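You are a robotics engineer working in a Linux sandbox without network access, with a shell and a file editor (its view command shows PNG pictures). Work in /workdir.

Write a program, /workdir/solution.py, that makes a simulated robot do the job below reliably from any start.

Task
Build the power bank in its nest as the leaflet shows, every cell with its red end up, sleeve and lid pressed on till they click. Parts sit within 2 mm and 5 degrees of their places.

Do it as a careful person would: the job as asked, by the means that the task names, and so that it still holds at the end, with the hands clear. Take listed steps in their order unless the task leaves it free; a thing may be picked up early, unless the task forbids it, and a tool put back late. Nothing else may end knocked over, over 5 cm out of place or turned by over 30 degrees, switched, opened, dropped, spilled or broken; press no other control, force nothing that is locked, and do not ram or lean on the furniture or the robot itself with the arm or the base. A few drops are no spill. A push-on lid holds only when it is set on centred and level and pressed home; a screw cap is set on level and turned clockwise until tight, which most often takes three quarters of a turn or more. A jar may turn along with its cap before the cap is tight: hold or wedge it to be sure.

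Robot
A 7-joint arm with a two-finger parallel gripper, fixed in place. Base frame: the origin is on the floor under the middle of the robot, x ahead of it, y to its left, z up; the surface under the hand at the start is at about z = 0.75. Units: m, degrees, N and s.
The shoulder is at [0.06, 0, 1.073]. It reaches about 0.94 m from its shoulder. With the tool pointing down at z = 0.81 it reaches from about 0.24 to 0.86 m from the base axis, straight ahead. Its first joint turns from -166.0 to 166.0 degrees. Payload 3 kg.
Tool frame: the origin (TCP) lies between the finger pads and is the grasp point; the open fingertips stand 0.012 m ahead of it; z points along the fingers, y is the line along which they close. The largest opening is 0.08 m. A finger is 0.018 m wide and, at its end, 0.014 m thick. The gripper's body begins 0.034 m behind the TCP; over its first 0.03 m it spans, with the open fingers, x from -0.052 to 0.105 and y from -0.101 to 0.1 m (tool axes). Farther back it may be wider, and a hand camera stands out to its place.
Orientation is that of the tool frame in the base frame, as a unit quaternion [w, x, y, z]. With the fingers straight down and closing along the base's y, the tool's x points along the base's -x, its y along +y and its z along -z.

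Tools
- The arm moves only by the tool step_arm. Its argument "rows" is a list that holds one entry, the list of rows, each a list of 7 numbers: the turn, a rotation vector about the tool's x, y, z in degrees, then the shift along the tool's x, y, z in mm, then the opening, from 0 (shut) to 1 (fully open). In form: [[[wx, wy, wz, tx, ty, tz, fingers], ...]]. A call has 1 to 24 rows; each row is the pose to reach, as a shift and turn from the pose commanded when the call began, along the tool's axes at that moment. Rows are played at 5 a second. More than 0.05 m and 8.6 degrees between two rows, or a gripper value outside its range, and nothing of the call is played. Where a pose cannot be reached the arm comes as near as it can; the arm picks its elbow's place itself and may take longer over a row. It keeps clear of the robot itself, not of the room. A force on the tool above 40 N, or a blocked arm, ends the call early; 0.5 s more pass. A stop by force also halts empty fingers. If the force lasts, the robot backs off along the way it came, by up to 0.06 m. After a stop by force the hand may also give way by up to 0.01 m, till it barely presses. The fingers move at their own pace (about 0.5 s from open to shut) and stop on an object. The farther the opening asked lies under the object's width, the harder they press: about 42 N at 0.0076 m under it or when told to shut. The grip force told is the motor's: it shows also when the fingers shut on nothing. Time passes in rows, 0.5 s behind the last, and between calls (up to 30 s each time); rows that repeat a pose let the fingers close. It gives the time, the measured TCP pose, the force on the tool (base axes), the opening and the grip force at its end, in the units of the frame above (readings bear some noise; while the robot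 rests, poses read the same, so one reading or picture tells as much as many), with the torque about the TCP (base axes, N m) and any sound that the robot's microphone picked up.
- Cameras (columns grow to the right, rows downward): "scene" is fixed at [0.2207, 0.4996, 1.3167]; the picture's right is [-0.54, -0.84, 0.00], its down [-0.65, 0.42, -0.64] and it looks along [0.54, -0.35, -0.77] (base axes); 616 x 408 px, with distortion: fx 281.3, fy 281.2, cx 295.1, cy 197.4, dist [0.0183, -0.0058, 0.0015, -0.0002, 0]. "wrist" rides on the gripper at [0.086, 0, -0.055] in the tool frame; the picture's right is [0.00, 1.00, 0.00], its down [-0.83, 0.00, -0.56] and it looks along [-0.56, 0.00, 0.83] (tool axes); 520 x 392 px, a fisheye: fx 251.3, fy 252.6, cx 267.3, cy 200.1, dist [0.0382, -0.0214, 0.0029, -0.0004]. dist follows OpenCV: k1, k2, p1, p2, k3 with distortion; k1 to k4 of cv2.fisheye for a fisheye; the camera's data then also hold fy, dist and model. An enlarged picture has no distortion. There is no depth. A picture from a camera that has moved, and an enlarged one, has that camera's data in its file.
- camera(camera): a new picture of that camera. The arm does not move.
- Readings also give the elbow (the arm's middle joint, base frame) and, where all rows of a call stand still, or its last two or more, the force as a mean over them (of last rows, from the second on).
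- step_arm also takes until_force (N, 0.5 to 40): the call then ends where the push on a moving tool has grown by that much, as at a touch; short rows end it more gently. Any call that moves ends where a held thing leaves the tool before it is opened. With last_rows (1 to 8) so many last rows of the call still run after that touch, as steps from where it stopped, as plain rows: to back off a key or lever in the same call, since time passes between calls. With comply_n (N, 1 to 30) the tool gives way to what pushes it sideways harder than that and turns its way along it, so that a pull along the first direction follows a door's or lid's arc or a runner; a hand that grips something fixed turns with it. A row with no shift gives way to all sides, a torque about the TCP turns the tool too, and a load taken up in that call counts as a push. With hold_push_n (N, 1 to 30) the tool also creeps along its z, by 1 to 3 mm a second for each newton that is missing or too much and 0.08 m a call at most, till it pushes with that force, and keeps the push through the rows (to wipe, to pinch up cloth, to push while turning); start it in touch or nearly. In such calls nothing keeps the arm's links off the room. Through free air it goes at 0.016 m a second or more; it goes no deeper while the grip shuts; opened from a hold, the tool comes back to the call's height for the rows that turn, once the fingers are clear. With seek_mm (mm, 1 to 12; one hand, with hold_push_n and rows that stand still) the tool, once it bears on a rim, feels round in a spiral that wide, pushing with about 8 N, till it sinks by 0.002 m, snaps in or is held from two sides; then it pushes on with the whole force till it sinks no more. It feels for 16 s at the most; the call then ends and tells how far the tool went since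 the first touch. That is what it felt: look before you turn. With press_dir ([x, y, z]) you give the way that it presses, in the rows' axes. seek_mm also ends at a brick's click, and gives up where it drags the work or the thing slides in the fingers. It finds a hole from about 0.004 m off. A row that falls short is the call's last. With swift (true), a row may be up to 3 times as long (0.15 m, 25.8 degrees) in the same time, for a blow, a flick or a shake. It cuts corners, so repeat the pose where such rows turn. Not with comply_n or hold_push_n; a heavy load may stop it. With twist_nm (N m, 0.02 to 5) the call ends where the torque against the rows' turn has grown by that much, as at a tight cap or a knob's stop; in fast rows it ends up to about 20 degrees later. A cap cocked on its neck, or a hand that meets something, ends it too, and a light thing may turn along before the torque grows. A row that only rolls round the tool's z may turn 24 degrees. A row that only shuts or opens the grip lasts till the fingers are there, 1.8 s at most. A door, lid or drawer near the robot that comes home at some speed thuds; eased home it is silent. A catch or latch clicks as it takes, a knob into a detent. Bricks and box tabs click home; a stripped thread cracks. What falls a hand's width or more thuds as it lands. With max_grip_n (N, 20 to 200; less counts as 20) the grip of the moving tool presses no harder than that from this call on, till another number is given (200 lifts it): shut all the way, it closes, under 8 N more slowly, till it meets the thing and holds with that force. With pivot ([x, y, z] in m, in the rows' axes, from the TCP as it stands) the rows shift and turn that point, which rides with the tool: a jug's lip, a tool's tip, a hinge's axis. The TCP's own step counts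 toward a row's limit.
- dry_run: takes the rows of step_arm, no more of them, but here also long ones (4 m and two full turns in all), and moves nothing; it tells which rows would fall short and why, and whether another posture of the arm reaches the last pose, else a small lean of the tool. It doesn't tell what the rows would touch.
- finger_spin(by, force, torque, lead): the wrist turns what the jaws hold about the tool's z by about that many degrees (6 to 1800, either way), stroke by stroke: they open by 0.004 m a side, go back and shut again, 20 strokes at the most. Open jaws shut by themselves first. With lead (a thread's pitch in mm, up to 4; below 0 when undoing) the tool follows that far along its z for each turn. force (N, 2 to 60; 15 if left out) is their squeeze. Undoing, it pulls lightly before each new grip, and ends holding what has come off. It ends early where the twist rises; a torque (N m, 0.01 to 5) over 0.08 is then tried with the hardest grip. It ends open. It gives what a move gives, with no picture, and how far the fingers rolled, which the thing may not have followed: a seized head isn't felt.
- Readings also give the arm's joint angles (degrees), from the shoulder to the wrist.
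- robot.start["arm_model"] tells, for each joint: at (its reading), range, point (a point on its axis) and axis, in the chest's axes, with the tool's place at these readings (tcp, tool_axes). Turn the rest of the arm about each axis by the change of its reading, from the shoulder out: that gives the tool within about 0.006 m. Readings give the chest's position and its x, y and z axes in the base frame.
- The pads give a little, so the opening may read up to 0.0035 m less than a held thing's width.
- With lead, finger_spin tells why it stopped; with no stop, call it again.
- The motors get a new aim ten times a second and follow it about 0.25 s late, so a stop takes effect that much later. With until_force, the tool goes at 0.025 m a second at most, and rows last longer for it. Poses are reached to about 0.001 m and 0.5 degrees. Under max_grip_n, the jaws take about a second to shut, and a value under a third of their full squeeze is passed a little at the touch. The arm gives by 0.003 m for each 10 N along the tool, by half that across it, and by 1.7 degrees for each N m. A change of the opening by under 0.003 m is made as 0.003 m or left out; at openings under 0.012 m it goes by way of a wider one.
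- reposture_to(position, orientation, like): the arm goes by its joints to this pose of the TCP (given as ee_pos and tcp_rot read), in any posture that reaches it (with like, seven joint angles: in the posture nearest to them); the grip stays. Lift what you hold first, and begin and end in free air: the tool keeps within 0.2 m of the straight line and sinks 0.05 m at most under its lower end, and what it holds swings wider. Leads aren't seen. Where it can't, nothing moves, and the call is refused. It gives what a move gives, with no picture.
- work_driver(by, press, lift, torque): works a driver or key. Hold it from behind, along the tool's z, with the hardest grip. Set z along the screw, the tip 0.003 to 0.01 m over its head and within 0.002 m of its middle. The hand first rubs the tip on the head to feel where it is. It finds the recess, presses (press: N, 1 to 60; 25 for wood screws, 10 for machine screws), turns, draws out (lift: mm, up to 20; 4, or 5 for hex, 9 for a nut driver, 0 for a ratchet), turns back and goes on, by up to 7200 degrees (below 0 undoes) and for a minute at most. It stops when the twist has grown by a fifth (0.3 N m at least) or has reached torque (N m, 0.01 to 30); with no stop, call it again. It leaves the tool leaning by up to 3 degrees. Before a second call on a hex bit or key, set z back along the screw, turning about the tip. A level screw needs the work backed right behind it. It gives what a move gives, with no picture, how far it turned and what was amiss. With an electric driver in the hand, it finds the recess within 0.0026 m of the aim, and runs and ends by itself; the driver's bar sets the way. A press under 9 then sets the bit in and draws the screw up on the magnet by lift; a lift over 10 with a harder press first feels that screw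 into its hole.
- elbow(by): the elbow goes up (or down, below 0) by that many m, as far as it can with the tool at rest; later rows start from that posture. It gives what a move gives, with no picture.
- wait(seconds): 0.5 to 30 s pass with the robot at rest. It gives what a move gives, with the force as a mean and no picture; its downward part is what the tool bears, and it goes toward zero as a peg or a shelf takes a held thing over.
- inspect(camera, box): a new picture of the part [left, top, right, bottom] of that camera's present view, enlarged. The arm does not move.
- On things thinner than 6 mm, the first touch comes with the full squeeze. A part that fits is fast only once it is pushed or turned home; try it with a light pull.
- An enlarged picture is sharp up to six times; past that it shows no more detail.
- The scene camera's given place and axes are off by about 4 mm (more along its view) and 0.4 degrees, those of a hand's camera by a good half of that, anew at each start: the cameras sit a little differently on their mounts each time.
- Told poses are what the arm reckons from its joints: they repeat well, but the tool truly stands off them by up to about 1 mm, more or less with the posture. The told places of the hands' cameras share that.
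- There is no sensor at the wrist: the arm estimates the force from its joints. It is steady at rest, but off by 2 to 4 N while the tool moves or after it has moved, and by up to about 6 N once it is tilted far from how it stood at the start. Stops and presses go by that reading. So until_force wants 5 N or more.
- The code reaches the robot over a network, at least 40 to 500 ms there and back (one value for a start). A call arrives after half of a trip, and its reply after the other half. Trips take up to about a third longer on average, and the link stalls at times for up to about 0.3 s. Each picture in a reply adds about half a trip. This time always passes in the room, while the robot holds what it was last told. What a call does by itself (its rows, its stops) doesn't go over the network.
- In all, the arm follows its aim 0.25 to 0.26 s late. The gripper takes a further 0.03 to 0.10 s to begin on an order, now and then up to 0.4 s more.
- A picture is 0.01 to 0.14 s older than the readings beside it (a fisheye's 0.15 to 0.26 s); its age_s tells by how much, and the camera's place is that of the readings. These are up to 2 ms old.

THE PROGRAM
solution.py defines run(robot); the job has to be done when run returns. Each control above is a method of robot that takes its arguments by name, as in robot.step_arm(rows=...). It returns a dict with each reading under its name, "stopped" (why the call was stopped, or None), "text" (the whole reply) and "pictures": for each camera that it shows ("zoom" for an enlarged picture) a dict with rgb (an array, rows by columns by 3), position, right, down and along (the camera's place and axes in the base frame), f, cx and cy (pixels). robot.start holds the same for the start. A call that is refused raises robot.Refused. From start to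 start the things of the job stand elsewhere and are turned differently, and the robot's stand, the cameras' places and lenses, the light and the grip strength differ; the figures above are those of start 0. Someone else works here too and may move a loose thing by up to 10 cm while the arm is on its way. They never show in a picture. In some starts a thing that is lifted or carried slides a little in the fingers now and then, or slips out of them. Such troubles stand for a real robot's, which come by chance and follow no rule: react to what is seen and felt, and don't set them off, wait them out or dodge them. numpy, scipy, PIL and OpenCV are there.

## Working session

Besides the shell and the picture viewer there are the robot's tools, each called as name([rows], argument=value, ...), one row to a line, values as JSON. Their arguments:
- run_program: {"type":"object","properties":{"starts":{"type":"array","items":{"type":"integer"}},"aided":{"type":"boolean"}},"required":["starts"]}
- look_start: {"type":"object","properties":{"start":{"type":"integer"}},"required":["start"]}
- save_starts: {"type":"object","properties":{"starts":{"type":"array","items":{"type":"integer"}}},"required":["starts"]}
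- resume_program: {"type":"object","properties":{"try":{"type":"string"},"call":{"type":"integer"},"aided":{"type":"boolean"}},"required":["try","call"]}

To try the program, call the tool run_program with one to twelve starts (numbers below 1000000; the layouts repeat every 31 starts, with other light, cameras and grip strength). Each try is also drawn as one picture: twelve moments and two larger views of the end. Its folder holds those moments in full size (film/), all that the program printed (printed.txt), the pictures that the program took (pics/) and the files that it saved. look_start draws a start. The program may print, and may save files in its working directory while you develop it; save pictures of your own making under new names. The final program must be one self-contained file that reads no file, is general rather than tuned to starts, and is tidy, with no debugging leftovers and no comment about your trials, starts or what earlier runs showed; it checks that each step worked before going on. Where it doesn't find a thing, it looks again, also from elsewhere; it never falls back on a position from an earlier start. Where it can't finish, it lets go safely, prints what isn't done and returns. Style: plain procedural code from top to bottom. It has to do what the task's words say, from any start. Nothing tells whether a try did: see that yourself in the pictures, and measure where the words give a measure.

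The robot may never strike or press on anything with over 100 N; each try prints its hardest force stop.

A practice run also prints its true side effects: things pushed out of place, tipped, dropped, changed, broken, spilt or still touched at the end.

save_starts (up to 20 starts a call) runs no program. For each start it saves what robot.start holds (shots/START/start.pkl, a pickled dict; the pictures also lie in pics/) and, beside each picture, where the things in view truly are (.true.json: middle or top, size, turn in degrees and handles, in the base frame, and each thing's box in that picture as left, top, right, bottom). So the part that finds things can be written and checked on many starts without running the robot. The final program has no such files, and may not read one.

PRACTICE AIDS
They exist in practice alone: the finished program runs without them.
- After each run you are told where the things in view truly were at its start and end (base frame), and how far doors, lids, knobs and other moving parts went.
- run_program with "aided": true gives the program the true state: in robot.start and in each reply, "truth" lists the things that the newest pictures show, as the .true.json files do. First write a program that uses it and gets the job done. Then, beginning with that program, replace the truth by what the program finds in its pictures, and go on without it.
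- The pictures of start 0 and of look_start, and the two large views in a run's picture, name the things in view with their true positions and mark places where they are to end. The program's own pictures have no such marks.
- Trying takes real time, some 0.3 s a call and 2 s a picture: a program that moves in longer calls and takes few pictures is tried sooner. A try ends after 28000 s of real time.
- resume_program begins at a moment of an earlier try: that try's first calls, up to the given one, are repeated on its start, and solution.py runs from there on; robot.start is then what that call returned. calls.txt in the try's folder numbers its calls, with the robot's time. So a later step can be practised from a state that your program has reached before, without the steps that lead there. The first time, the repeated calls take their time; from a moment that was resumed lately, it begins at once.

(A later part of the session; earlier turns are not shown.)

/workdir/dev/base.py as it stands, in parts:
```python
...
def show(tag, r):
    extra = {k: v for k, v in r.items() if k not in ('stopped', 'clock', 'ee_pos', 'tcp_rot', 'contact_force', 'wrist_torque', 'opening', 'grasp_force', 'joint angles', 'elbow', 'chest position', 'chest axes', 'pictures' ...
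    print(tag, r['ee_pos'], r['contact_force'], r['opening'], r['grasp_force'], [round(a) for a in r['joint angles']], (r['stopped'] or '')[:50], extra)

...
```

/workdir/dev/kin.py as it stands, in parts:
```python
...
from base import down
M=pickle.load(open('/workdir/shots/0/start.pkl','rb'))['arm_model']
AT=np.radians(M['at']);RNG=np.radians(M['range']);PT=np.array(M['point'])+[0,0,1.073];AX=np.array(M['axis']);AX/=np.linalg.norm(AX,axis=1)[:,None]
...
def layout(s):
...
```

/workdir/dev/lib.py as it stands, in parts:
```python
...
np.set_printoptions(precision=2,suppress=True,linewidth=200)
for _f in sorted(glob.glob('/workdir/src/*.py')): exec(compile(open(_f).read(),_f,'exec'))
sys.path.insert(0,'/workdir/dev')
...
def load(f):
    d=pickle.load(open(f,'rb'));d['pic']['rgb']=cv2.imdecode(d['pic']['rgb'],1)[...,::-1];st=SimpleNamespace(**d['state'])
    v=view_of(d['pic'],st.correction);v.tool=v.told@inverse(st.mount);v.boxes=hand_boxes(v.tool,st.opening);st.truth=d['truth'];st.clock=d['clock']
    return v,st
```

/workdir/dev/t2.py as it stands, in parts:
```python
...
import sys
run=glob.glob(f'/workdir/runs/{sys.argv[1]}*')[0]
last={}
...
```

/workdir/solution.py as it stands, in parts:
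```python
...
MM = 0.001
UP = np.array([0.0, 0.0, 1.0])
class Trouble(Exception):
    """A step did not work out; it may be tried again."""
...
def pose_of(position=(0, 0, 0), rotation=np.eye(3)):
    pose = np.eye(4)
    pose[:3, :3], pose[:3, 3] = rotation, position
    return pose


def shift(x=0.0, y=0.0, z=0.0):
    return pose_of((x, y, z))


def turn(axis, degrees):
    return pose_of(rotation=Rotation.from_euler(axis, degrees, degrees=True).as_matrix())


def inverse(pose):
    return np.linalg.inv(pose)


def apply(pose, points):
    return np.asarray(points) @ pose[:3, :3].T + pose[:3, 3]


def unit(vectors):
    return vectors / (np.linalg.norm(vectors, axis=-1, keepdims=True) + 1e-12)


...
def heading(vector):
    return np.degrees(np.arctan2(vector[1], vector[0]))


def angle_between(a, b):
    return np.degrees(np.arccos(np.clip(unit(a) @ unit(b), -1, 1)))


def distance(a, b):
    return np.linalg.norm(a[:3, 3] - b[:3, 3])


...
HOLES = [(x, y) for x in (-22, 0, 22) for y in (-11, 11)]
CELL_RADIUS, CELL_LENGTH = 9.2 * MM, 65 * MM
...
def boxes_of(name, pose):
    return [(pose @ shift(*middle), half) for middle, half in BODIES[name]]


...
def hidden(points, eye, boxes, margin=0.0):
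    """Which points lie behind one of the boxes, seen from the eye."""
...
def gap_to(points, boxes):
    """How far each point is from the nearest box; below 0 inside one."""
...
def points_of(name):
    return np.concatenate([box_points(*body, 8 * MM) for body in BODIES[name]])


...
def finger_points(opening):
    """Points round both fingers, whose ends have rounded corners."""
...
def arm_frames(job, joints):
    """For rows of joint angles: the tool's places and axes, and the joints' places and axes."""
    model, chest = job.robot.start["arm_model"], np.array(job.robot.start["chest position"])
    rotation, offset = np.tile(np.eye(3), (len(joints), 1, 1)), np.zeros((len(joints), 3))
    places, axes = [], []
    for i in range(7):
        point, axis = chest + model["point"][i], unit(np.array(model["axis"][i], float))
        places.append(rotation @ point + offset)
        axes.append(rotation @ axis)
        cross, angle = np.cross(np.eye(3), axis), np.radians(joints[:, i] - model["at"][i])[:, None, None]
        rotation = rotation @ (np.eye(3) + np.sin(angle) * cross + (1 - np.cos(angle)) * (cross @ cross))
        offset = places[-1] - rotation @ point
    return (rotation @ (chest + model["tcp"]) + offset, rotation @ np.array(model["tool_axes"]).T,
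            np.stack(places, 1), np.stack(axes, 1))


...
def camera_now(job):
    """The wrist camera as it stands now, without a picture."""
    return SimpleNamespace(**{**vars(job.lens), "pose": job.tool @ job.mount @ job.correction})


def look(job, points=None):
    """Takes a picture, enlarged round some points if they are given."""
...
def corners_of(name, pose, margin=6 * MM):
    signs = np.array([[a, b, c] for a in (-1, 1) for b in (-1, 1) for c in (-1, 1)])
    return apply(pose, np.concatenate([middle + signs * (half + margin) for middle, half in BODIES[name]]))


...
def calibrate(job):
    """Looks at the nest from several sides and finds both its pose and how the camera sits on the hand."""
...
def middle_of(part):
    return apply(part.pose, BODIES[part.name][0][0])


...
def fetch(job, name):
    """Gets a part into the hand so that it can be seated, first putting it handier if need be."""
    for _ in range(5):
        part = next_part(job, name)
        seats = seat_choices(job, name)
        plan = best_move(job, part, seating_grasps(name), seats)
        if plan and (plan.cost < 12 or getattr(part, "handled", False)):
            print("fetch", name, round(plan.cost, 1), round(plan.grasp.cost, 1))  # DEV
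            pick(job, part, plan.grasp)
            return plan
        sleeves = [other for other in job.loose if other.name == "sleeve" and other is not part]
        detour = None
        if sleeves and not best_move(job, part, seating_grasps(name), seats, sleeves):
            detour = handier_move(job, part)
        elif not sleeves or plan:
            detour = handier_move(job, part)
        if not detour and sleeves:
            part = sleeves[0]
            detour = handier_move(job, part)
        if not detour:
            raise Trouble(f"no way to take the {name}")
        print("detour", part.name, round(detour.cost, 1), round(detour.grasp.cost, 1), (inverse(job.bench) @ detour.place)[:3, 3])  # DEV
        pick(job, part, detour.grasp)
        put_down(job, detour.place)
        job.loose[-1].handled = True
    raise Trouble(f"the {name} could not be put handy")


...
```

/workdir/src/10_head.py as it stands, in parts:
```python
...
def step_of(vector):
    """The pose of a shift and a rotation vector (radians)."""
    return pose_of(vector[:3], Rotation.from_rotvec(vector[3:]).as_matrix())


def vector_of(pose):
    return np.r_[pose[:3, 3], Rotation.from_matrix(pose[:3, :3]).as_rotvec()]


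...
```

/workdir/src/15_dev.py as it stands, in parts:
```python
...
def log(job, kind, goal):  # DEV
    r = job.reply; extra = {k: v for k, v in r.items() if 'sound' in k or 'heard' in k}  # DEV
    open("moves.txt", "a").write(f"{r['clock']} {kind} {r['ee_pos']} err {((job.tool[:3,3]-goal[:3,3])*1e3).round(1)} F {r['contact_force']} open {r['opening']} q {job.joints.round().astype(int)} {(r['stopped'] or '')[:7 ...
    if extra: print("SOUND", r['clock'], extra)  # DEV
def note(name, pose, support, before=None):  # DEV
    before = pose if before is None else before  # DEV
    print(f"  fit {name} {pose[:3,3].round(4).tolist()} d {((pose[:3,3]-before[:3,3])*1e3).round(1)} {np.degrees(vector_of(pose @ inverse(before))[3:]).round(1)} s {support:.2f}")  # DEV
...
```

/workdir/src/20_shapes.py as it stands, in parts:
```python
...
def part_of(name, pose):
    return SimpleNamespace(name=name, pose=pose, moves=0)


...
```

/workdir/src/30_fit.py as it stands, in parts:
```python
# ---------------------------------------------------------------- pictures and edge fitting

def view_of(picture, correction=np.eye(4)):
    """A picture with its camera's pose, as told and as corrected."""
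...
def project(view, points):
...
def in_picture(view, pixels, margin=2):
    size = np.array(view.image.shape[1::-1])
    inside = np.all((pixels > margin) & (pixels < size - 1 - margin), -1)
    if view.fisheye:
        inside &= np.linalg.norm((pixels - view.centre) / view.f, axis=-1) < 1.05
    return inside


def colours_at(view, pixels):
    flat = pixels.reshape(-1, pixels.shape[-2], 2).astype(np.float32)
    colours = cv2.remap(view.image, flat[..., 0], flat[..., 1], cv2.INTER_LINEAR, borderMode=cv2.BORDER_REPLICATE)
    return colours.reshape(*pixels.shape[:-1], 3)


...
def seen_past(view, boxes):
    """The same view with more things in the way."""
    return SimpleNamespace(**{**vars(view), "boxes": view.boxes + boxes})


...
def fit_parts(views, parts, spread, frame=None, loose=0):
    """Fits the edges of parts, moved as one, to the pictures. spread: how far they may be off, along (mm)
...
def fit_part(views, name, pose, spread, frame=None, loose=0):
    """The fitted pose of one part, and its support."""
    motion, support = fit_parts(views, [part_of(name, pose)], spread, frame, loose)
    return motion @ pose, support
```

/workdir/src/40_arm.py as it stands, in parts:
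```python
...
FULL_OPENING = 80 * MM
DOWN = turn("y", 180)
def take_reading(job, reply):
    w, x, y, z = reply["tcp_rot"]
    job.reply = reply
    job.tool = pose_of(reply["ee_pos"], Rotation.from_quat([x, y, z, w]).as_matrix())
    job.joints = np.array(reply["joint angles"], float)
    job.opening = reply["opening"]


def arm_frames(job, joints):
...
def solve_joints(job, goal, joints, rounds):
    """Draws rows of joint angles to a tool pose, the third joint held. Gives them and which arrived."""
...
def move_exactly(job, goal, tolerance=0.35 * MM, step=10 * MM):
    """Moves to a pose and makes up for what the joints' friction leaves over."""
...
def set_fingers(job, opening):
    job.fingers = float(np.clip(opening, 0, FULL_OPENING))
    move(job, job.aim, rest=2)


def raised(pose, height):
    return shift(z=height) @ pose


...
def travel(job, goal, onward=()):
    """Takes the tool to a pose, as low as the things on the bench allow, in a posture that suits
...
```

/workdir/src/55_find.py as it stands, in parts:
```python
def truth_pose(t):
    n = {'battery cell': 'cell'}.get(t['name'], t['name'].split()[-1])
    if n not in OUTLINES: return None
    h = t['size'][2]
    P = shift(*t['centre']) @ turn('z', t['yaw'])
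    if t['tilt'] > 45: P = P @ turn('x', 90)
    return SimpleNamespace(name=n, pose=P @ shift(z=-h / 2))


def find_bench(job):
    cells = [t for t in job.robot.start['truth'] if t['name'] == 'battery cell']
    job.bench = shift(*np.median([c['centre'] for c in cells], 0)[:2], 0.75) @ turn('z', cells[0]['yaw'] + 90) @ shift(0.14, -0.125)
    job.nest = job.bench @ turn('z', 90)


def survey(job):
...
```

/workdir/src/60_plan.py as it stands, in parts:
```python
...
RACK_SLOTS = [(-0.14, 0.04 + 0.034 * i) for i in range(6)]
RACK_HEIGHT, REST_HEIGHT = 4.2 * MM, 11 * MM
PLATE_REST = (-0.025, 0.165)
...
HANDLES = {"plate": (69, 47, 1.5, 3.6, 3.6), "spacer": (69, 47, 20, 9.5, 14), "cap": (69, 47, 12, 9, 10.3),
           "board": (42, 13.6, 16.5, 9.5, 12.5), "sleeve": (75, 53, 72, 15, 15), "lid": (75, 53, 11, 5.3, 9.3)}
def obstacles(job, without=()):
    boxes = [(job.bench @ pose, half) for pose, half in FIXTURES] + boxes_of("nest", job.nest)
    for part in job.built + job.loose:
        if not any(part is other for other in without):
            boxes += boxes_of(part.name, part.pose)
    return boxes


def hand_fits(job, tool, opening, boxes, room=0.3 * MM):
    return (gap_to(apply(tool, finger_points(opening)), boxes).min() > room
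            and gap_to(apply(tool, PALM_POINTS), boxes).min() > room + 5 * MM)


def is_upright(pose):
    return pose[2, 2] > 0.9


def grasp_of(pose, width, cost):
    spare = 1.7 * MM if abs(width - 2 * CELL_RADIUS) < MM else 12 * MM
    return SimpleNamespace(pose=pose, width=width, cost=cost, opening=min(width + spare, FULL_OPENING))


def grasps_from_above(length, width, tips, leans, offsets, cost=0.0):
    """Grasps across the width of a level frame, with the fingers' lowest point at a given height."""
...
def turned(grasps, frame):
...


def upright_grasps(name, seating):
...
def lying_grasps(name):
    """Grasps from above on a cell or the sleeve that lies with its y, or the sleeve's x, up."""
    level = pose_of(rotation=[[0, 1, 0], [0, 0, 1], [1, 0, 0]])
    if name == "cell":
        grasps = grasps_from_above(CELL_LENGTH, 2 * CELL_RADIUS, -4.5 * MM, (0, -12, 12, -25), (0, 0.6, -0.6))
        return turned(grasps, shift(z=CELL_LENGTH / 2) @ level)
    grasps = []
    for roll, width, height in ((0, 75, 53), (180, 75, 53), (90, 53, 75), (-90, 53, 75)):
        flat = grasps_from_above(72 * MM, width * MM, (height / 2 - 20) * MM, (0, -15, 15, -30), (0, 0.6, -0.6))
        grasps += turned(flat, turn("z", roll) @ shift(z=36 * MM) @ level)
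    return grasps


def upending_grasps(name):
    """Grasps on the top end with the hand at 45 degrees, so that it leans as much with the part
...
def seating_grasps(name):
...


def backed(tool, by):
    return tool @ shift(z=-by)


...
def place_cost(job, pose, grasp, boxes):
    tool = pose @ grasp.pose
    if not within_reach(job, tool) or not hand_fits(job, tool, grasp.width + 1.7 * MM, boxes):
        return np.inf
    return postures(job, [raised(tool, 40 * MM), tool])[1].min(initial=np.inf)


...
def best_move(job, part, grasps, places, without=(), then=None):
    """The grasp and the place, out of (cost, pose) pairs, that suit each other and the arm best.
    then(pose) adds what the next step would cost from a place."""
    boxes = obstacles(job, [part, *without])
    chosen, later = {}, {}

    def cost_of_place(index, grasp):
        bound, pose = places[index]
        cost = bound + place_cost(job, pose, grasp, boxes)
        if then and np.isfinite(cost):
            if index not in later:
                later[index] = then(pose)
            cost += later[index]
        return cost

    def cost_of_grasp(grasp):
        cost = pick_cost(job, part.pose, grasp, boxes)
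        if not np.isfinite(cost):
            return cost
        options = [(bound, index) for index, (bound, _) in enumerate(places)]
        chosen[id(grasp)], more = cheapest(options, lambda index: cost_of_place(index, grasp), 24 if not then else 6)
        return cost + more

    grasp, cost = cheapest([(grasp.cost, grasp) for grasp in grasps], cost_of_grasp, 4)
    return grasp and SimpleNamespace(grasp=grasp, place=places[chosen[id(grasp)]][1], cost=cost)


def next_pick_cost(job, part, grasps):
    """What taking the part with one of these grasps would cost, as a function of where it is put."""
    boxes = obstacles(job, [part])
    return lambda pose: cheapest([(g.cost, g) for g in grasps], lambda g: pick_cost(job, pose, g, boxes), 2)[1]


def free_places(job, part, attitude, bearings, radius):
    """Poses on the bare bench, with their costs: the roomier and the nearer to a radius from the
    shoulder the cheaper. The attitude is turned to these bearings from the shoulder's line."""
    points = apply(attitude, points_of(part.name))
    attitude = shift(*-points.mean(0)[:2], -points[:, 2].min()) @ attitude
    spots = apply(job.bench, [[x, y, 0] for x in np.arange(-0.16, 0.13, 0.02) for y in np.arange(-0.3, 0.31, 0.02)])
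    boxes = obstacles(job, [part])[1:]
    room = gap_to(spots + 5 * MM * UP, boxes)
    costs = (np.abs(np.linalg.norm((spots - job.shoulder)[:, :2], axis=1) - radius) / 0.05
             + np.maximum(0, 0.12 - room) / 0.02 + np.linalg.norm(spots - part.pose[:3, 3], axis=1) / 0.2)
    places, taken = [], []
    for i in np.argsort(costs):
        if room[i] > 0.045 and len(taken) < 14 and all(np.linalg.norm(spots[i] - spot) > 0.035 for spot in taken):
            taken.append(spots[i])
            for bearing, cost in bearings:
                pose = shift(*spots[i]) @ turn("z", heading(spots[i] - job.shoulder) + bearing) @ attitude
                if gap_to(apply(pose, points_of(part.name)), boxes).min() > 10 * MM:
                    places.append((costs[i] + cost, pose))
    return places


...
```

```bash
cd /workdir; python - <<'E'
def sub(f,a,b,n=1):
    s=open(f).read(); assert a in s,(f,a); open(f,'w').write(s.replace(a,b) if n==0 else s.replace(a,b,n))
f='src/60_plan.py'
sub(f,'RACK_HEIGHT, REST_HEIGHT = 4.2 * MM, 11 * MM','RACK_HEIGHT, REST_HEIGHT = 3.8 * MM, 11 * MM')
sub(f,'room=0.3 * MM):','room=0.7 * MM):')
sub(f,'''    spare = 1.7 * MM if abs(width - 2 * CELL_RADIUS) < MM else 12 * MM
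    return SimpleNamespace(pose=pose, width=width, cost=cost, opening=min(width + spare, FULL_OPENING))''',
'''    return SimpleNamespace(pose=pose, width=width, cost=cost, opening=min(width + 9 * MM, FULL_OPENING))''')
sub(f,'''        grasps = grasps_from_above(CELL_LENGTH, 2 * CELL_RADIUS, -4.5 * MM, (0, -12, 12, -25), (0, 0.6, -0.6))
        return turned(grasps, shift(z=CELL_LENGTH / 2) @ level)''',
'''        across = grasps_from_above(CELL_LENGTH, 2 * CELL_RADIUS, -5 * MM, (0, -15, 15, -30), (0, 0.6, -0.6), 1)
        by_the_ends = grasps_from_above(26 * MM, CELL_LENGTH, -6 * MM, (0, -15, 15, -30), (0, 1, -1))
        return turned(across + turned(by_the_ends, turn("z", 90)), shift(z=CELL_LENGTH / 2) @ level)''')
sub(f,'grasp.width + 1.7 * MM, boxes):','grasp.width + 4 * MM, boxes, 0.3 * MM):')
s=open(f).read()
a=s.index('def free_places(');
s=s[:a]+'''def free_places(job, part, attitude, bearings, radius, away_from=None):
    """Poses on the bare bench, with their costs: the roomier, the nearer to where the part is and the nearer
    to a radius from the shoulder, the cheaper. The attitude is turned to these bearings from the shoulder's line."""
    points = apply(attitude, points_of(part.name))
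    attitude = shift(*-points.mean(0)[:2], -points[:, 2].min()) @ attitude
    spots = apply(job.bench, [[x, y, 0] for x in np.arange(-0.16, 0.13, 0.02) for y in np.arange(-0.3, 0.31, 0.02)])
    boxes = obstacles(job, [part])[1:]
    room = gap_to(spots + 5 * MM * UP, boxes)
    costs = (np.maximum(0, np.abs(np.linalg.norm((spots - job.shoulder)[:, :2], axis=1) - radius) - 0.05) / 0.04
             + np.maximum(0, 0.08 - room) / 0.02 + np.linalg.norm(spots - middle_of(part), axis=1) / 0.15
             + np.maximum(0, 0.16 - np.linalg.norm(spots - job.nest[:3, 3], axis=1)) / 0.03)
    if away_from:
        room[np.linalg.norm(spots - middle_of(away_from), axis=1) < 0.17] = 0
    places, taken = [], []
    for i in np.argsort(costs):
        if room[i] > 0.045 and len(taken) < 14 and all(np.linalg.norm(spots[i] - spot) > 0.035 for spot in taken):
            taken.append(spots[i])
            for bearing, cost in bearings:
                pose = shift(*spots[i]) @ turn("z", heading(spots[i] - job.shoulder) + bearing) @ attitude
                if gap_to(apply(pose, points_of(part.name)), boxes).min() > 10 * MM:
                    places.append((costs[i] + cost, pose))
    return places


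def free_slots(job, cell):
    """The empty slots of the rack, as poses of a cell that lies there either way round
    with its red end standing out of the row."""
    places = []
    for x, y in RACK_SLOTS:
        middle = job.bench @ shift(x, y, RACK_HEIGHT + CELL_RADIUS)
        cost = np.linalg.norm(middle_of(cell) - middle[:3, 3]) / 0.1
        for way in (90, -90):
            for out in (16, 20):
                pose = middle @ turn("z", way) @ turn("x", 90) @ shift(z=out * MM - CELL_LENGTH / 2)
                if gap_to(apply(pose, points_of("cell")), loose_boxes(job, cell)).min(initial=1) > 5 * MM:
                    places.append((cost + out / 20, pose))
    return places


def loose_boxes(job, without=None):
    return [box for part in job.loose if part is not without for box in boxes_of(part.name, part.pose)]


def attitude_of(pose):
    """How a part rests, with its heading taken out: that of its x when upright, else that of its z."""
    return turn("z", -heading(pose[:3, 0] if is_upright(pose) else pose[:3, 2])) @ pose_of(rotation=pose[:3, :3])


def handier_move(job, part, without=(), away_from=None):
    """A move that brings a part nearer to being seated: turned round, stood up or fetched nearer."""
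    name = part.name
    seatable = next_pick_cost(job, part, seating_grasps(name), without)
    if name == "cell":
        grasps = upending_grasps(name) if abs(part.pose[2, 2]) > 0.5 else lying_grasps(name)
        return best_move(job, part, grasps, free_slots(job, part), without, seatable)
    standing = free_places(job, part, np.eye(4), [(bearing, 0) for bearing in range(0, 360, 30)], 0.63, away_from)
    if name != "sleeve" or is_upright(part.pose):
        return best_move(job, part, upright_grasps(name, False), standing, without, seatable)
    move = best_move(job, part, upending_grasps(name), standing, without, seatable)
    if move and (move.cost < 14 or part.moves):
        return move
    toward_robot = [(180 + off, abs(abs(off) - 30) / 30) for off in (-50, -30, 0, 30, 50)]
    lying = free_places(job, part, attitude_of(part.pose), toward_robot, 0.70, away_from)
    upendable = next_pick_cost(job, part, upending_grasps(name), without)
    return best_move(job, part, lying_grasps(name), lying, without, upendable) or move


def plan_for(job, part, seats, without=()):
    """The next move on the way from where a part is to its seat; its field seats tells if it is the last."""
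    direct = best_move(job, part, seating_grasps(part.name), seats, without)
    if direct and (direct.cost < 12 or part.moves):
        detour = None
    else:
        detour = handier_move(job, part, without)
    if direct and not detour:
        direct.seats = True
    return detour or direct


def next_move(job, name, seats):
    """The next move toward seating a part of this name; if need be, that of another part which is in the way."""
    parts = sorted((part for part in job.loose if part.name == name),
                   key=lambda part: (-part.moves, apply(inverse(job.bench), middle_of(part))[1]))
    if not parts:
        raise Trouble(f"no {name} is to be seen")
    for part in parts:
        move = plan_for(job, part, seats)
        if move:
            return move
    part = parts[0]
    for other in sorted(job.loose, key=lambda other: np.linalg.norm(middle_of(other) - middle_of(part))):
        near = np.linalg.norm(middle_of(other) - middle_of(part)) < 0.17
        if other.name != name and near and plan_for(job, part, seats, [other]):
            move = handier_move(job, other, away_from=part)
            if move:
                return move
    raise Trouble(f"there is no way to take the {name}")


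'''
open(f,'w').write(s)
sub(f,'return grasp and SimpleNamespace(grasp=grasp, place=places[chosen[id(grasp)]][1], cost=cost)','return grasp and SimpleNamespace(part=part, grasp=grasp, place=places[chosen[id(grasp)]][1], cost=cost, seats=False)')
sub(f,'''def next_pick_cost(job, part, grasps):''','''def next_pick_cost(job, part, grasps, without):''')
sub(f,'''    boxes = obstacles(job, [part])
    return lambda pose''','''    boxes = obstacles(job, [part, *without])
    return lambda pose''')
E
cat > src/70_handle.py <<'E'
# ---------------------------------------------------------------- taking and putting

def in_the_way(job, view, without=None):
    """The boxes of all parts but one, for working out what a picture can't show."""
    boxes = [box for part in job.built + job.loose if part is not without for box in boxes_of(part.name, part.pose)]
    return boxes + (boxes_of(job.held.name, view.tool @ job.held.pose) if job.held else [])


def measure(job, view, part, spread):
    """Fits a loose part anew, or raises Trouble if it isn't there."""
    view = seen_past(view, in_the_way(job, view, part))
    pose, support = fit_part([view], part.name, part.pose, spread)
    note(part.name, pose, support, part.pose)  # DEV
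    if support < 0.6 or (part.name == "cell" and not red_end_matches(view, pose)):
        raise Trouble(f"the {part.name} is not where it was")
    part.pose = pose


def measure_held(job, view):
    """Finds how the held part sits between the fingers."""
    held = job.held
    for spread in ([2.5, 0.6, 2.5, 0.5, 4, 0.6], [9, 1, 9, 1, 14, 1]):
        pose, support = fit_part([view], held.name, view.tool @ held.pose, spread, view.tool @ shift(z=6 * MM),
                                 np.array([0, 0, 0, 0.3, 0, 0.3]))
        note("held " + held.name, inverse(view.tool) @ pose, support, held.pose)  # DEV
        if support > 0.65:
            held.pose = inverse(view.tool) @ pose
            return
    raise Trouble(f"the {held.name} can't be made out in the hand")


def look_at_held(job):
    measure_held(job, look(job, corners_of(job.held.name, job.tool @ job.held.pose, 10 * MM)))


def pick(job, part, grasp):
    """Goes to a part, measures it from near by, takes it and lifts it clear."""
    tool = part.pose @ grasp.pose
    set_fingers(job, grasp.opening)
    travel(job, backed(tool, 55 * MM), [tool, raised(tool, 30 * MM)])
    for spread in ([7, 7, 1.5, 0, 0, 7], [2, 2, 0.6, 0, 0, 2]):
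        before = part.pose
        measure(job, look(job, corners_of(part.name, part.pose, 12 * MM)), part, spread)
        tool = part.pose @ grasp.pose
        move(job, backed(tool, 28 * MM), 12 * MM, rest=1)
        if np.abs(corners_of(part.name, before) - corners_of(part.name, part.pose)).max() < 2.5 * MM:
            break
    move_exactly(job, backed(tool, 24 * MM), 0.9 * MM)
    if move(job, job.aim @ shift(z=24 * MM), 2.5 * MM, guard=7, rest=1) and distance(job.tool, tool) > 2 * MM:
        move(job, backed(job.aim, 30 * MM), 10 * MM)
        raise Trouble(f"the fingers met something on the way to the {part.name}")
    move_exactly(job, tool, 0.7 * MM)
    set_fingers(job, 0)
    if abs(job.opening - grasp.width + MM) > 2.5 * MM:
        set_fingers(job, grasp.opening)
        move(job, backed(job.aim, 30 * MM), 10 * MM)
        raise Trouble(f"the {part.name} was not gripped")
    job.loose = [other for other in job.loose if other is not part]
    job.held = SimpleNamespace(name=part.name, pose=inverse(job.tool) @ part.pose, width=job.opening)
    move(job, raised(job.aim, 30 * MM), 6 * MM)


def let_go(job, spare=6 * MM):
    """Opens the fingers a little and draws them back."""
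    width, job.held = job.held.width, None
    set_fingers(job, width + spare)
    move(job, backed(job.aim, 20 * MM), 5 * MM)
    move(job, backed(job.aim, 30 * MM), 15 * MM)


def tool_for(job, place):
    return place @ inverse(job.held.pose)


def put_down(job, place):
    """Sets the held part on the bench or in the rack and gives it as a loose part."""
    part = part_of(job.held.name, place)
    travel(job, raised(tool_for(job, place), 30 * MM), [tool_for(job, place)])
    look_at_held(job)
    move_exactly(job, raised(tool_for(job, place), 22 * MM), 0.9 * MM)
    if move(job, raised(job.aim, -18 * MM), 3 * MM, guard=7):
        move(job, raised(job.aim, 30 * MM), 10 * MM)
        raise Trouble(f"something lies where the {part.name} was to be put")
    move(job, raised(job.aim, -7 * MM), 0.8 * MM, guard=5)
    let_go(job)
    job.loose.append(part)
    return part


def release_height(job, seat):
    """How far above its seat the held part has to be let go for the fingers to stay clear."""
    boxes = obstacles(job)
    for height in np.arange(0, 30, 0.25) * MM:
        tool = raised(tool_for(job, seat), height)
        if all(gap_to(apply(tool, finger_points(job.held.width + spare)), boxes).min() > 0.7 * MM
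               for spare in (0, 3 * MM, 6 * MM)):
            break
    return height


def look_at_nest(job):
    """A picture of the nest and of all that is in or over it."""
    parts = [part_of("nest", job.nest)] + job.built
    if job.held:
        parts.append(part_of(job.held.name, job.tool @ job.held.pose))
    points = np.concatenate([corners_of(part.name, part.pose, 3 * MM) for part in parts])
    return look(job, points[in_picture(job.lens, project(camera_now(job), points))])


def arm_error(job, views):
    """The motion from where the nest is to where it seems to be in the arm's present posture."""
    views = [seen_past(view, in_the_way(job, view)) for view in views]
    motion, support = fit_parts(views, [part_of("nest", job.nest)], [1.3, 1.3, 1.3, 0, 0, 0.3])
    note("arm error", motion @ job.nest, support, job.nest)  # DEV
    return motion if support > 0.6 and distance(motion @ job.nest, job.nest) < 2.5 * MM else np.eye(4)


def insert(job, seat, entry, views):
    """Lowers the held part onto its seat, which it begins to enter so far above it. Where it lands on a rim,
    it is lifted and tried a little to the side."""
    for dx, dy in np.array([(0, 0), (0, 0), (1, 0), (-1, 0), (0, 1), (0, -1), (1, 1), (-1, -1), (1, -1), (-1, 1)]) * 1.3 * MM:
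        move(job, raised(tool_for(job, seat), entry + 7 * MM), 12 * MM)
        look_at_held(job)
        views = views[-1:] + [look_at_nest(job)] if dx == dy == 0 else views
        aim = arm_error(job, views) @ seat @ shift(dx, dy)
        height = release_height(job, seat)
        start = max(entry, height) + 2 * MM
        move_exactly(job, raised(tool_for(job, aim), start))
        end = height or -1.5 * MM
        touched = move(job, raised(job.aim, max(end - start, -12 * MM)), 1.2 * MM, guard=7, rest=1)
        if not touched and end - start < -12 * MM:
            touched = move(job, raised(job.aim, end - start + 12 * MM), 2 * MM, guard=7, rest=1)
        left = (job.tool @ job.held.pose)[2, 3] - aim[2, 3]
        print(f"insert {job.held.name} release {height*1e3:.1f} left {left*1e3:.1f} touched {touched}", job.reply["contact_force"], (inverse(aim) @ job.tool @ job.held.pose)[:2, 3] * 1e3)  # DEV
        if not touched or left < max(height + 1.5 * MM, entry - 3.5 * MM):
            return
    raise Trouble(f"the {job.held.name} does not go in")


def press_home(job, part):
    """Presses on a part's top with the fingertips, harder and harder, till it clicks. Tells whether it did."""
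    top = part.pose @ shift(z=(HANDLES[part.name][2] + 12) * MM)
    over = min((top @ turn("z", flip) @ DOWN for flip in (0, 180)),
               key=lambda pose: angle_between(pose[:3, 0], job.tool[:3, 0]))
    set_fingers(job, 34 * MM)
    travel(job, raised(over, 20 * MM), [over])
    move(job, raised(over, 6 * MM), 7 * MM)
    unloaded, job.clicks = job.reply["contact_force"][2], 0
    move(job, raised(over, -8 * MM), 1 * MM, guard=6)
    for _ in range(14):
        push = job.reply["contact_force"][2] - unloaded
        print("press", round(push, 1), round((job.tool[2, 3] - over[2, 3]) * 1e3, 1), job.reply["text"][-150:] if job.clicks else "")  # DEV
        if job.clicks or push > 34:
            break
        move(job, raised(job.aim, -1.3 * MM), rest=1)
    move(job, raised(over, 45 * MM), 10 * MM)
    return job.clicks > 0


E
cat > src/80_job.py <<'E'
# ---------------------------------------------------------------- the job

STEPS = ["plate", "spacer"] + ["cell"] * 6 + ["cap", "board", "sleeve", "lid"]
# Per part, in mm over the bench: its underside when seated, and when it begins to enter.
LEVELS = {"plate": (9, 18), "spacer": (10.9, 18), "cell": (10.9, 30.9), "cap": (70.9, 75.9), "board": (80.4, 82.9),
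          "sleeve": (18, 82.9), "lid": (85, 97)}
CARRIERS = {"cap": "spacer", "board": "cap", "sleeve": "cap", "lid": "sleeve"}


def built(job, name):
    return [part for part in job.built if part.name == name]


def seat_of(job, name):
    """Where the next part belongs, going by the part that takes it."""
    pose = built(job, CARRIERS[name])[0].pose if name in CARRIERS else job.nest
    if name == "cell":
        x, y = HOLES[len(built(job, "cell"))]
        pose = built(job, "spacer")[0].pose @ shift(x * MM, y * MM)
    return shift(*pose[:2, 3], job.bench[2, 3] + LEVELS[name][0] * MM) @ turn("z", heading(pose[:3, 0]))


def seat_choices(job, name):
    seat = raised(seat_of(job, name), {"cell": 14 * MM, "plate": 12 * MM}.get(name, 0))
    return [(0, seat @ turn("z", way)) for way in range(0, 360, 20 if name == "cell" else 180)]


def fetch(job, name):
    """Gets a part into the hand so that it can be seated, first putting it handier if need be.
    Gives the seat, turned as suits the grasp."""
    for _ in range(6):
        plan = next_move(job, name, seat_choices(job, name))
        print("move", plan.part.name, plan.seats, round(plan.cost, 1), round(plan.grasp.cost, 1), round(plan.grasp.width * 1e3), (inverse(job.bench) @ plan.place)[:3, 3])  # DEV
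        pick(job, plan.part, plan.grasp)
        if plan.seats:
            return shift(*seat_of(job, name)[:3, 3]) @ pose_of(rotation=plan.place[:3, :3])
        put_down(job, plan.place).moves = plan.part.moves + 1
    raise Trouble(f"the {name} could not be put handy")


def check_seated(job, name, seat):
    """Looks at a part that was let go over its seat and gives it as it sits."""
    view = look_at_nest(job)
    error = arm_error(job, [seen_past(view, boxes_of(name, seat))])
    view = seen_past(view, in_the_way(job, view) + boxes_of("nest", job.nest))
    pose, support = fit_part([view], name, error @ seat, [2, 2, 4, 1.5, 1.5, 2])
    pose = inverse(error) @ pose
    note("seated " + name, pose, support, seat)  # DEV
    return part_of(name, pose if support > 0.6 else seat)


def set_in_place(job, name):
    seat = fetch(job, name)
    entry = (LEVELS[name][1] - LEVELS[name][0]) * MM
    tool = tool_for(job, seat)
    top = max(corners_of(part.name, part.pose, 0)[:, 2].max() for part in [part_of("nest", job.nest)] + job.built)
    over = raised(tool, top - seat[2, 3] + 12 * MM)
    if name == "cell":
        travel(job, over, [raised(tool, entry)])
        look_at_held(job)
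        views = []
    else:
        travel(job, shift(*45 * MM * unit(tool[:3, 0] * [1, 1, 0])) @ over, [over, raised(tool, entry)])
        views = [look_at_nest(job)]
        measure_held(job, views[0])
    move(job, raised(tool_for(job, seat), top - seat[2, 3] + 12 * MM), 15 * MM)
    insert(job, seat, entry, views)
    let_go(job)
    part = check_seated(job, name, seat)
    if name in ("sleeve", "lid"):
        print("clicked", press_home(job, part))  # DEV
        part = check_seated(job, name, seat)
    job.built.append(part)


def run(robot):
    job = SimpleNamespace(robot=robot, held=None, loose=[], built=[], mounts=[], correction=np.eye(4), clicks=0)
    take_reading(job, robot.start)
    if RESUME: vars(job).update(pickle.loads(RESUME))  # DEV
    else:  # DEV
      job.arm, job.chest = robot.start["arm_model"], np.array(robot.start["chest position"])
      job.aim, job.fingers = job.tool, FULL_OPENING
      job.shoulder = job.chest + job.arm["point"][0]
      job.lens = view_of(robot.start["pictures"]["wrist"])
      job.mount = inverse(job.tool) @ job.lens.told
      find_bench(job)
      survey(job)
      calibrate(job)
    for name in STEPS[len(job.built):]:
        for attempt in range(3):
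            checkpoint(job, name)  # DEV
            try:
                set_in_place(job, name)
                break
            except Trouble as trouble:
                print("TROUBLE", trouble)
                if job.held:
                    return
                survey(job)
        else:
            return
E
cat >> src/15_dev.py <<'E'
def checkpoint(job, name):  # DEV
    print("=====", name, job.reply["clock"])  # DEV
    state = {k: v for k, v in vars(job).items() if k not in ("robot", "reply")}; state["lens"] = SimpleNamespace(**{**vars(job.lens), "image": job.lens.image.astype(np.uint8) * 0})  # DEV
    pickle.dump(state, open(f"c{job.reply['clock']:06.1f}.pkl", "wb"))  # DEV
RESUME = None  # DEV
E
cat >> src/30_fit.py <<'E'
def red_end_matches(view, pose):
    """Whether a cell is purple along its body and red at its top end, as far as these show."""
    eye = apply(inverse(pose), view.pose[:3, 3])
    angles = np.radians(heading(eye) + np.array([-55, -30, 30, 55]))
    heights = np.array([4, 15, 25, 35, 45, 59.5, 61.5]) * MM
    points = apply(pose, [[CELL_RADIUS * np.cos(a), CELL_RADIUS * np.sin(a), z] for z in heights for a in angles])
    pixels = project(view, points)
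    shown = in_picture(view, pixels) & ~hidden(points, view.pose[:3, 3], view.boxes)
    red, green, blue = colours_at(view, pixels).T + 4
    right = np.where(np.repeat(heights, 4) > 55 * MM, red > 1.35 * np.maximum(green, blue), blue > 1.2 * green)
    return right[shown].sum() >= 0.6 * shown.sum() and right[shown & (np.repeat(heights, 4) < 5 * MM)].mean() >= 0.5


E
python - <<'E'
def sub(f,a,b,n=1):
    s=open(f).read(); assert a in s,(f,a); open(f,'w').write(s.replace(a,b) if n==0 else s.replace(a,b,n))
sub('/workdir/src/30_fit.py','''    return right[shown].sum() >= 0.6 * shown.sum() and right[shown & (np.repeat(heights, 4) < 5 * MM)].mean() >= 0.5''',
'''    ends = shown & np.repeat((heights < 5 * MM) | (heights > 55 * MM), 4)
    return right[shown].sum() >= 0.6 * shown.sum() and right[ends].sum() >= 0.4 * ends.sum()''')
sub('/workdir/src/40_arm.py','''    job.opening = reply["opening"]
''','''    job.opening = reply["opening"]
    job.clicks += "click" in reply.get("text", "").lower()
''')
sub('/workdir/src/55_find.py',"return SimpleNamespace(name=n, pose=P @ shift(z=-h / 2))","return part_of(n, P @ shift(z=-h / 2))")
E
cat > dev/resume.py <<'E'
# resume.py RUN clock : embeds the checkpoint in solution.py and prints the call number
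import sys,glob,zlib,subprocess
run=glob.glob(f'/workdir/runs/{sys.argv[1]}*')[0];t=float(sys.argv[2])
subprocess.run(['/workdir/dev/build.sh'])
blob=zlib.compress(open(f'{run}/c{t:06.1f}.pkl','rb').read())
s=open('/workdir/solution.py').read().replace('RESUME = None',f'import zlib; RESUME = zlib.decompress({blob!r})')
open('/workdir/solution.py','w').write(s)
print(run,[l.strip() for l in open(run+'/calls.txt') if l[0].isdigit() and abs(float(l.split()[1])-t)<0.06])
E
cat dev/build.sh; cat dev/kin.py | head -40
```

```text
#!/bin/bash
# build.sh [final]: concatenates src into solution.py; final strips the "# DEV" lines
cd /workdir
if [ "$1" = final ]; then cat src/*.py | grep -v '# DEV$' > solution.py; else cat src/*.py > solution.py; fi
python3 -m py_compile solution.py && wc -l solution.py
import json,pickle,numpy as np
from scipy.spatial.transform import Rotation as Rot
from base import down
M=pickle.load(open('/workdir/shots/0/start.pkl','rb'))['arm_model']
AT=np.radians(M['at']);RNG=np.radians(M['range']);PT=np.array(M['point'])+[0,0,1.073];AX=np.array(M['axis']);AX/=np.linalg.norm(AX,axis=1)[:,None]
def fk(q):
    R=np.eye(3);t=np.zeros(3);ps=[];axs=[]
    for i in range(7):
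        ps.append(R@PT[i]+t);axs.append(R@AX[i])
        Ri=Rot.from_rotvec(AX[i]*(q[i]-AT[i])).as_matrix()
        t=R@(PT[i]-Ri@PT[i])+t;R=R@Ri
    return R@(np.array(M['tcp'])+[0,0,1.073])+t,R@np.array(M['tool_axes']).T,np.array(ps),np.array(axs)
def ik(p,R,q,fix=None):
    q=q.copy()
    for it in range(80):
        a,B,ps,axs=fk(q);e=np.r_[p-a,0.3*Rot.from_matrix(R@B.T).as_rotvec()]
        if np.linalg.norm(e)<1e-4: return q
        J=np.r_[np.cross(axs,a-ps).T,0.3*axs.T]
        if fix is not None: J[:,fix]=0
        dq=J.T@np.linalg.solve(J@J.T+1e-4*np.eye(6),e);dq*=min(1,0.3/np.abs(dq).max())
        q=np.clip(q+dq,RNG[:,0],RNG[:,1])
    return None
def layout(s):
    T={}
    for c in ('scene','wrist'):
        for t in json.load(open(f'/workdir/shots/{s}/pics/000_{c}.true.json'))['things']:
            T[(t['name'],tuple(t['centre']))]=t
    L={n.split()[-1]:t for (n,c),t in T.items()};L['cells']=[t for (n,c),t in T.items() if n=='battery cell']
    yaw=L['cells'][0]['yaw']+90;Rz=Rot.from_euler('z',yaw,degrees=True).as_matrix()
    L['nest']=np.median([c['centre'] for c in L['cells']],0)-Rz@[-.14,.125,0];L['yaw']=yaw;L['R']=Rz
    return L
if __name__=='__main__':
    np.set_printoptions(precision=3,suppress=True,linewidth=200)
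    allp=[]
    for s in range(31):
        L=layout(s);o=''
        for n in ('spacer','cap','board','sleeve','lid'):
            c=np.array(L[n]['centre']);r=np.hypot(c[0]-.06,c[1]);b=L['R'].T@(c-L['nest']);allp.append(b)
            if r>0.785:o+=f' {n} r={r:.3f} rel{(L[n]["yaw"]-np.degrees(np.arctan2(c[1],c[0]-.06))+90)%180-90:.0f}'
        n=L['R'].T@(L['nest']-[.06,0,0])
```

```bash
cd /workdir; cat > dev/mock.py <<'E'
# kinematics-only run of the planner on the saved layouts
import sys,os,time,json
os.environ['OMP_NUM_THREADS']='1';os.environ['OPENBLAS_NUM_THREADS']='1'
import glob,pickle,numpy as np
from kin import layout
G={}
for f in sorted(glob.glob('/workdir/src/*.py')):
    exec(compile(''.join(l if not l.rstrip().endswith('# DEV') else '\n' for l in open(f)),f,'exec'),G) if '80_job' not in f else exec(compile(open(f).read().split('def run(')[0].replace('print(','(lambda *a:0)('),f,'exec'),G)
globals().update({k:v for k,v in G.items() if not k.startswith('__')})
def truth_pose(t):
    n = {'battery cell': 'cell'}.get(t['name'], t['name'].split()[-1])
    P = shift(*t['centre']) @ turn('z', t['yaw'])
    if t['tilt'] > 45: P = P @ turn('x', 90)
    return part_of(n, P @ shift(z=-t['size'][2] / 2))
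def setup(s,seed=0):
    st=pickle.load(open(f'/workdir/shots/{s}/start.pkl','rb'));L=layout(s);rng=np.random.default_rng(s+100*seed)
    job=SimpleNamespace(held=None,built=[],clicks=0,arm=st['arm_model'],chest=np.array(st['chest position']),log=[],hi=0)
    take_reading(job,st);job.aim=job.tool;job.fingers=.08;job.shoulder=job.chest+job.arm['point'][0]
    job.lens=view_of(st['pictures']['wrist']);job.mount=inverse(job.tool)@job.lens.told;job.correction=np.eye(4)
    job.bench=shift(*L['nest'][:2],.75)@turn('z',L['yaw']);job.nest=job.bench@turn('z',90)
    job.loose=[truth_pose(L[n]) for n in ('spacer','cap','board','sleeve','lid')]+[part_of('plate',job.nest@shift(.165,.025,.011))]
    job.loose+=[part_of('cell',job.bench@shift(x,y,.013)@turn('z',rng.choice([90,-90]))@turn('x',90)@shift(z=-.0325)) for x,y in RACK_SLOTS]
    return job
def m_move(job,goal,*a,**k):
    way=vector_of(inverse(job.aim)@goal)
    for t in np.linspace(0,1,4)[1:]:
        q,ok=solve_joints(job,job.aim@step_of(way*t),job.joints[None],14);job.joints=q[0]
    if not ok[0]: job.log.append('SHORT')
    job.aim=job.tool=goal
    if job.held: job.hi=max(job.hi,apply(job.tool@job.held.pose,points_of(job.held.name))[:,2].min()-.75)
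    return False
def m_swing(job,goal,joints): job.aim=job.tool=goal;job.joints=joints;m_move(job,goal)
def m_fingers(job,o): job.fingers=o;job.opening=o if o>0 else job.want
op=G['pick']
def m_pick(job,part,grasp):
    job.want=grasp.width-MM;job.hi=0;job.log.append(f"{part.name[:3]}{'' if grasp.cost<1 else '~%.0f'%grasp.cost}");op(job,part,grasp)
def m_insert(job,seat,entry,views):
    h=release_height(job,seat);m_move(job,raised(tool_for(job,seat),entry+.007));m_move(job,raised(tool_for(job,seat),h));job.log[-1]+=f'>{h*1e3:.0f}^{job.hi*100:.0f}'
def m_press(job,part):
    job.reply={'contact_force':[0,0,0]};opress(job,part);return True
opress=G['press_home'];nop=lambda *a,**k:None
G.update(move=m_move,move_exactly=m_move,swing=m_swing,set_fingers=m_fingers,pick=m_pick,insert=m_insert,look=nop,measure=nop,measure_held=nop,look_at_nest=nop,check_seated=lambda job,n,s:part_of(n,s),press_home=m_press)
if __name__=='__main__':
  for s in map(int,sys.argv[1:]):
    job=setup(s);t=time.time()
    try:
        for n in STEPS: G['set_in_place'](job,n)
    except Trouble as e: job.log.append(f'FAIL {n}: {e}')
    print(s,f'{time.time()-t:.0f}s',' '.join(job.log),flush=True)
E
cd dev; timeout 500 python mock.py 0 5 7
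```

```text
0 44s pla>12^4 spa~6 spa>0^7 cel cel>0^12 cel cel>6^12 cel cel>12^19 cel~2 cel>11^19 cel cel>12^19 cel cel>11^19 cap~2>0^9 boa~4>0^12 sle sle sle>0^11 lid>0^11
5 26s pla>12^4 spa>0^3 cel cel>0^12 cel cel>12^9 cel cel>6^19 cel cel>12^19 cel cel>6^19 cel>12^19 FAIL cap: there is no way to take the cap
7 14s pla>12^4 spa>0^3 cel cel>0^7 cel cel>6^9 cel cel>11^15 SHORT cel FAIL cell: no clear way for the arm
```

```bash
cd /workdir; dev/build.sh; cd dev; (nohup python mock.py 1 2 3 4 6 8 9 10 11 12 13 14 15 16 17 18 19 20 21 22 23 24 25 26 27 28 29 30 > mock.txt 2>&1 &)
```

```text
1250 solution.py
```

run_program(starts=[0], aided=true)

```text
start 0: the program ran to its end; ended at 927 s after 628 calls; force stops 0; side effects: none; picture: runs/008_start0/film.png
truly, at the start (base frame, m): contact plate middle [0.64, 0.5, 0.762], turned -90.0 degrees; cell spacer middle [0.754, 0.505, 0.76], turned -39.0 degrees; battery cell middle [0.525, 0.545, 0.763], turned -90.0 degrees; battery cell middle [0.525, 0.511, 0.763], turned -90.0 degrees; battery cell middle [0.525, 0.477, 0.763], turned -90.0 degrees; battery cell middle [0.525, 0.443, 0.763], turned -90.0 degrees; battery cell middle [0.525, 0.409, 0.763], turned -90.0 degrees; battery cell middle [0.525, 0.375, 0.763], turned -90.0 degrees; contact cap middle [0.733, 0.162, 0.756], turned -122.0 degrees; socket board middle [0.791, 0.378, 0.758], turned 73.0 degrees; metal sleeve middle [0.61, 0.188, 0.776], turned 119.0 degrees; power bank lid middle [0.5, 0.136, 0.755], turned 1.0 degrees; charger box middle [0.51, -0.093, 0.786], turned -87.0 degrees; charger box middle [0.572, -0.093, 0.786], turned -83.0 degrees; charger box middle [0.634, -0.093, 0.786], turned -86.0 degrees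; charger box middle [0.696, -0.093, 0.786], turned -93.0 degrees
truly, at the end (base frame, m): contact cap middle [0.665, 0.335, 0.824], turned -90.0 degrees; socket board middle [0.665, 0.335, 0.836], turned -89.0 degrees; metal sleeve middle [0.665, 0.335, 0.804], turned -90.0 degrees; power bank lid middle [0.665, 0.335, 0.84], turned -89.0 degrees; power bank foot middle [0.665, 0.335, 0.762], turned -90.0 degrees; leaflet middle [0.956, 0.307, 0.883], turned -89.0 degrees; charger box middle [0.634, -0.093, 0.786], turned -86.0 degrees; charger box middle [0.696, -0.093, 0.786], turned -93.0 degrees
] d [0.7 0.8 0.5] [0.  0.  0.3] s 0.94
  view 76 t=773.8
  fit held sleeve [0.0338, -0.0001, 0.0559] d [-0.3  0.3 -0.2] [-0.2 -0.1 -0. ] s 0.96
move sleeve True 0.3 0.0 53 [-0.    -0.     0.018]
  view 77 t=790.6
  fit sleeve [0.6868, 0.1762, 0.7483] d [ 1.3  0.9 -2. ] [ 0.   0.  -0.5] s 0.79
  view 78 t=805.9
  fit held sleeve [0.0009, -0.0001, 0.0684] d [ 1.2  0.  -0.5] [0.  1.1 0.3] s 0.88
  view 79 t=810.4
  fit held sleeve [0.0011, -0.0001, 0.0684] d [ 0.2 -0.   0. ] [-0.   0.1 -0. ] s 0.93
  view 80 t=811.9
  fit arm error [0.6656, 0.3351, 0.7506] d [ 0.1 -0.2  0.3] [ 0.  0. -0.] s 0.86
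insert sleeve release 0.0 left -0.3 touched False [-1.2, 2.3, 2.8] [-0.467  0.546]
  view 81 t=833.0
  fit arm error [0.6656, 0.3351, 0.7506] d [ 0.1 -0.1  0.3] [0. 0. 0.] s 0.99
  fit seated sleeve [0.6659, 0.3347, 0.7695] d [ 0.5 -0.5  1.2] [-1.3 -0.4  1. ] s 0.92
press 0.5 0.2 
press 2.9 -0.1 
press 4.8 -0.2 
press 6.7 -0.3 
press 8.4 -0.6 
press 10.0 -0.7 
press 13.6 -0.9 
press 15.5 -1.0 
press 16.6 -1.0 
press 18.8 -1.0 
press 20.2 -1.1 
SOUND 851.9 {'heard': 'snap'}
press 23.0 -2.1 
press 25.9 -2.2 
press 27.0 -2.2 
clicked False
  view 82 t=858.3
  fit arm error [0.6656, 0.3351, 0.7503] d [ 0.2 -0.2 -0. ] [0. 0. 0.] s 0.92
  fit seated sleeve [0.6653, 0.3343, 0.7683] d [-0.1 -0.8 -0. ] [-1.4 -0.4  1. ] s 0.94
===== lid 858.3
move lid True 2.2 0.0 53 [-0.    -0.001  0.085]
  view 83 t=864.7
  fit lid [0.5009, 0.1365, 0.7507] d [0.9 0.5 1.2] [0.  0.  0.2] s 1.00
  view 84 t=880.1
  fit held lid [-0.0006, -0.0002, 0.0176] d [-0.5  0.1 -0.1] [-0.1 -0.  -0. ] s 0.90
  view 85 t=883.8
  fit held lid [-0.0008, -0.0002, 0.0177] d [-0.2 -0.   0.1] [0. 0. 0.] s 0.91
  view 86 t=885.3
  fit arm error [0.6654, 0.3352, 0.7507] d [-0.1 -0.1  0.4] [0.  0.  0.1] s 0.99
insert lid release 0.5 left 4.1 touched False [-1.7, -0.1, 4.3] [-0.189 -0.312]
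  view 87 t=900.9
  fit arm error [0.6654, 0.3351, 0.7504] d [-0.  -0.2  0.1] [0.  0.  0.2] s 0.94
  fit seated lid [0.665, 0.3343, 0.8369] d [-0.3 -0.   1.6] [-0.   0.2  0.1] s 0.95
press 0.7 -0.5 
press 3.1 -0.6 
press 4.8 -0.6 
press 6.3 -0.6 
press 8.0 -0.7 
press 9.6 -0.7 
press 12.8 -0.8 
press 15.0 -0.8 
SOUND 916.7 {'heard': 'snap'}
press 15.1 -1.8 
press 18.5 -1.8 
press 20.0 -1.8 
press 21.8 -1.8 
press 23.5 -1.9 
press 26.7 -1.9 
clicked False
  view 88 t=926.3
  fit arm error [0.6655, 0.3349, 0.7504] d [ 0.1 -0.3  0.1] [0. 0. 0.] s 0.99
  fit seated lid [0.6649, 0.3345, 0.8358] d [-0.4  0.2  0.5] [-0.1  0.2  0.1] s 1.00
```

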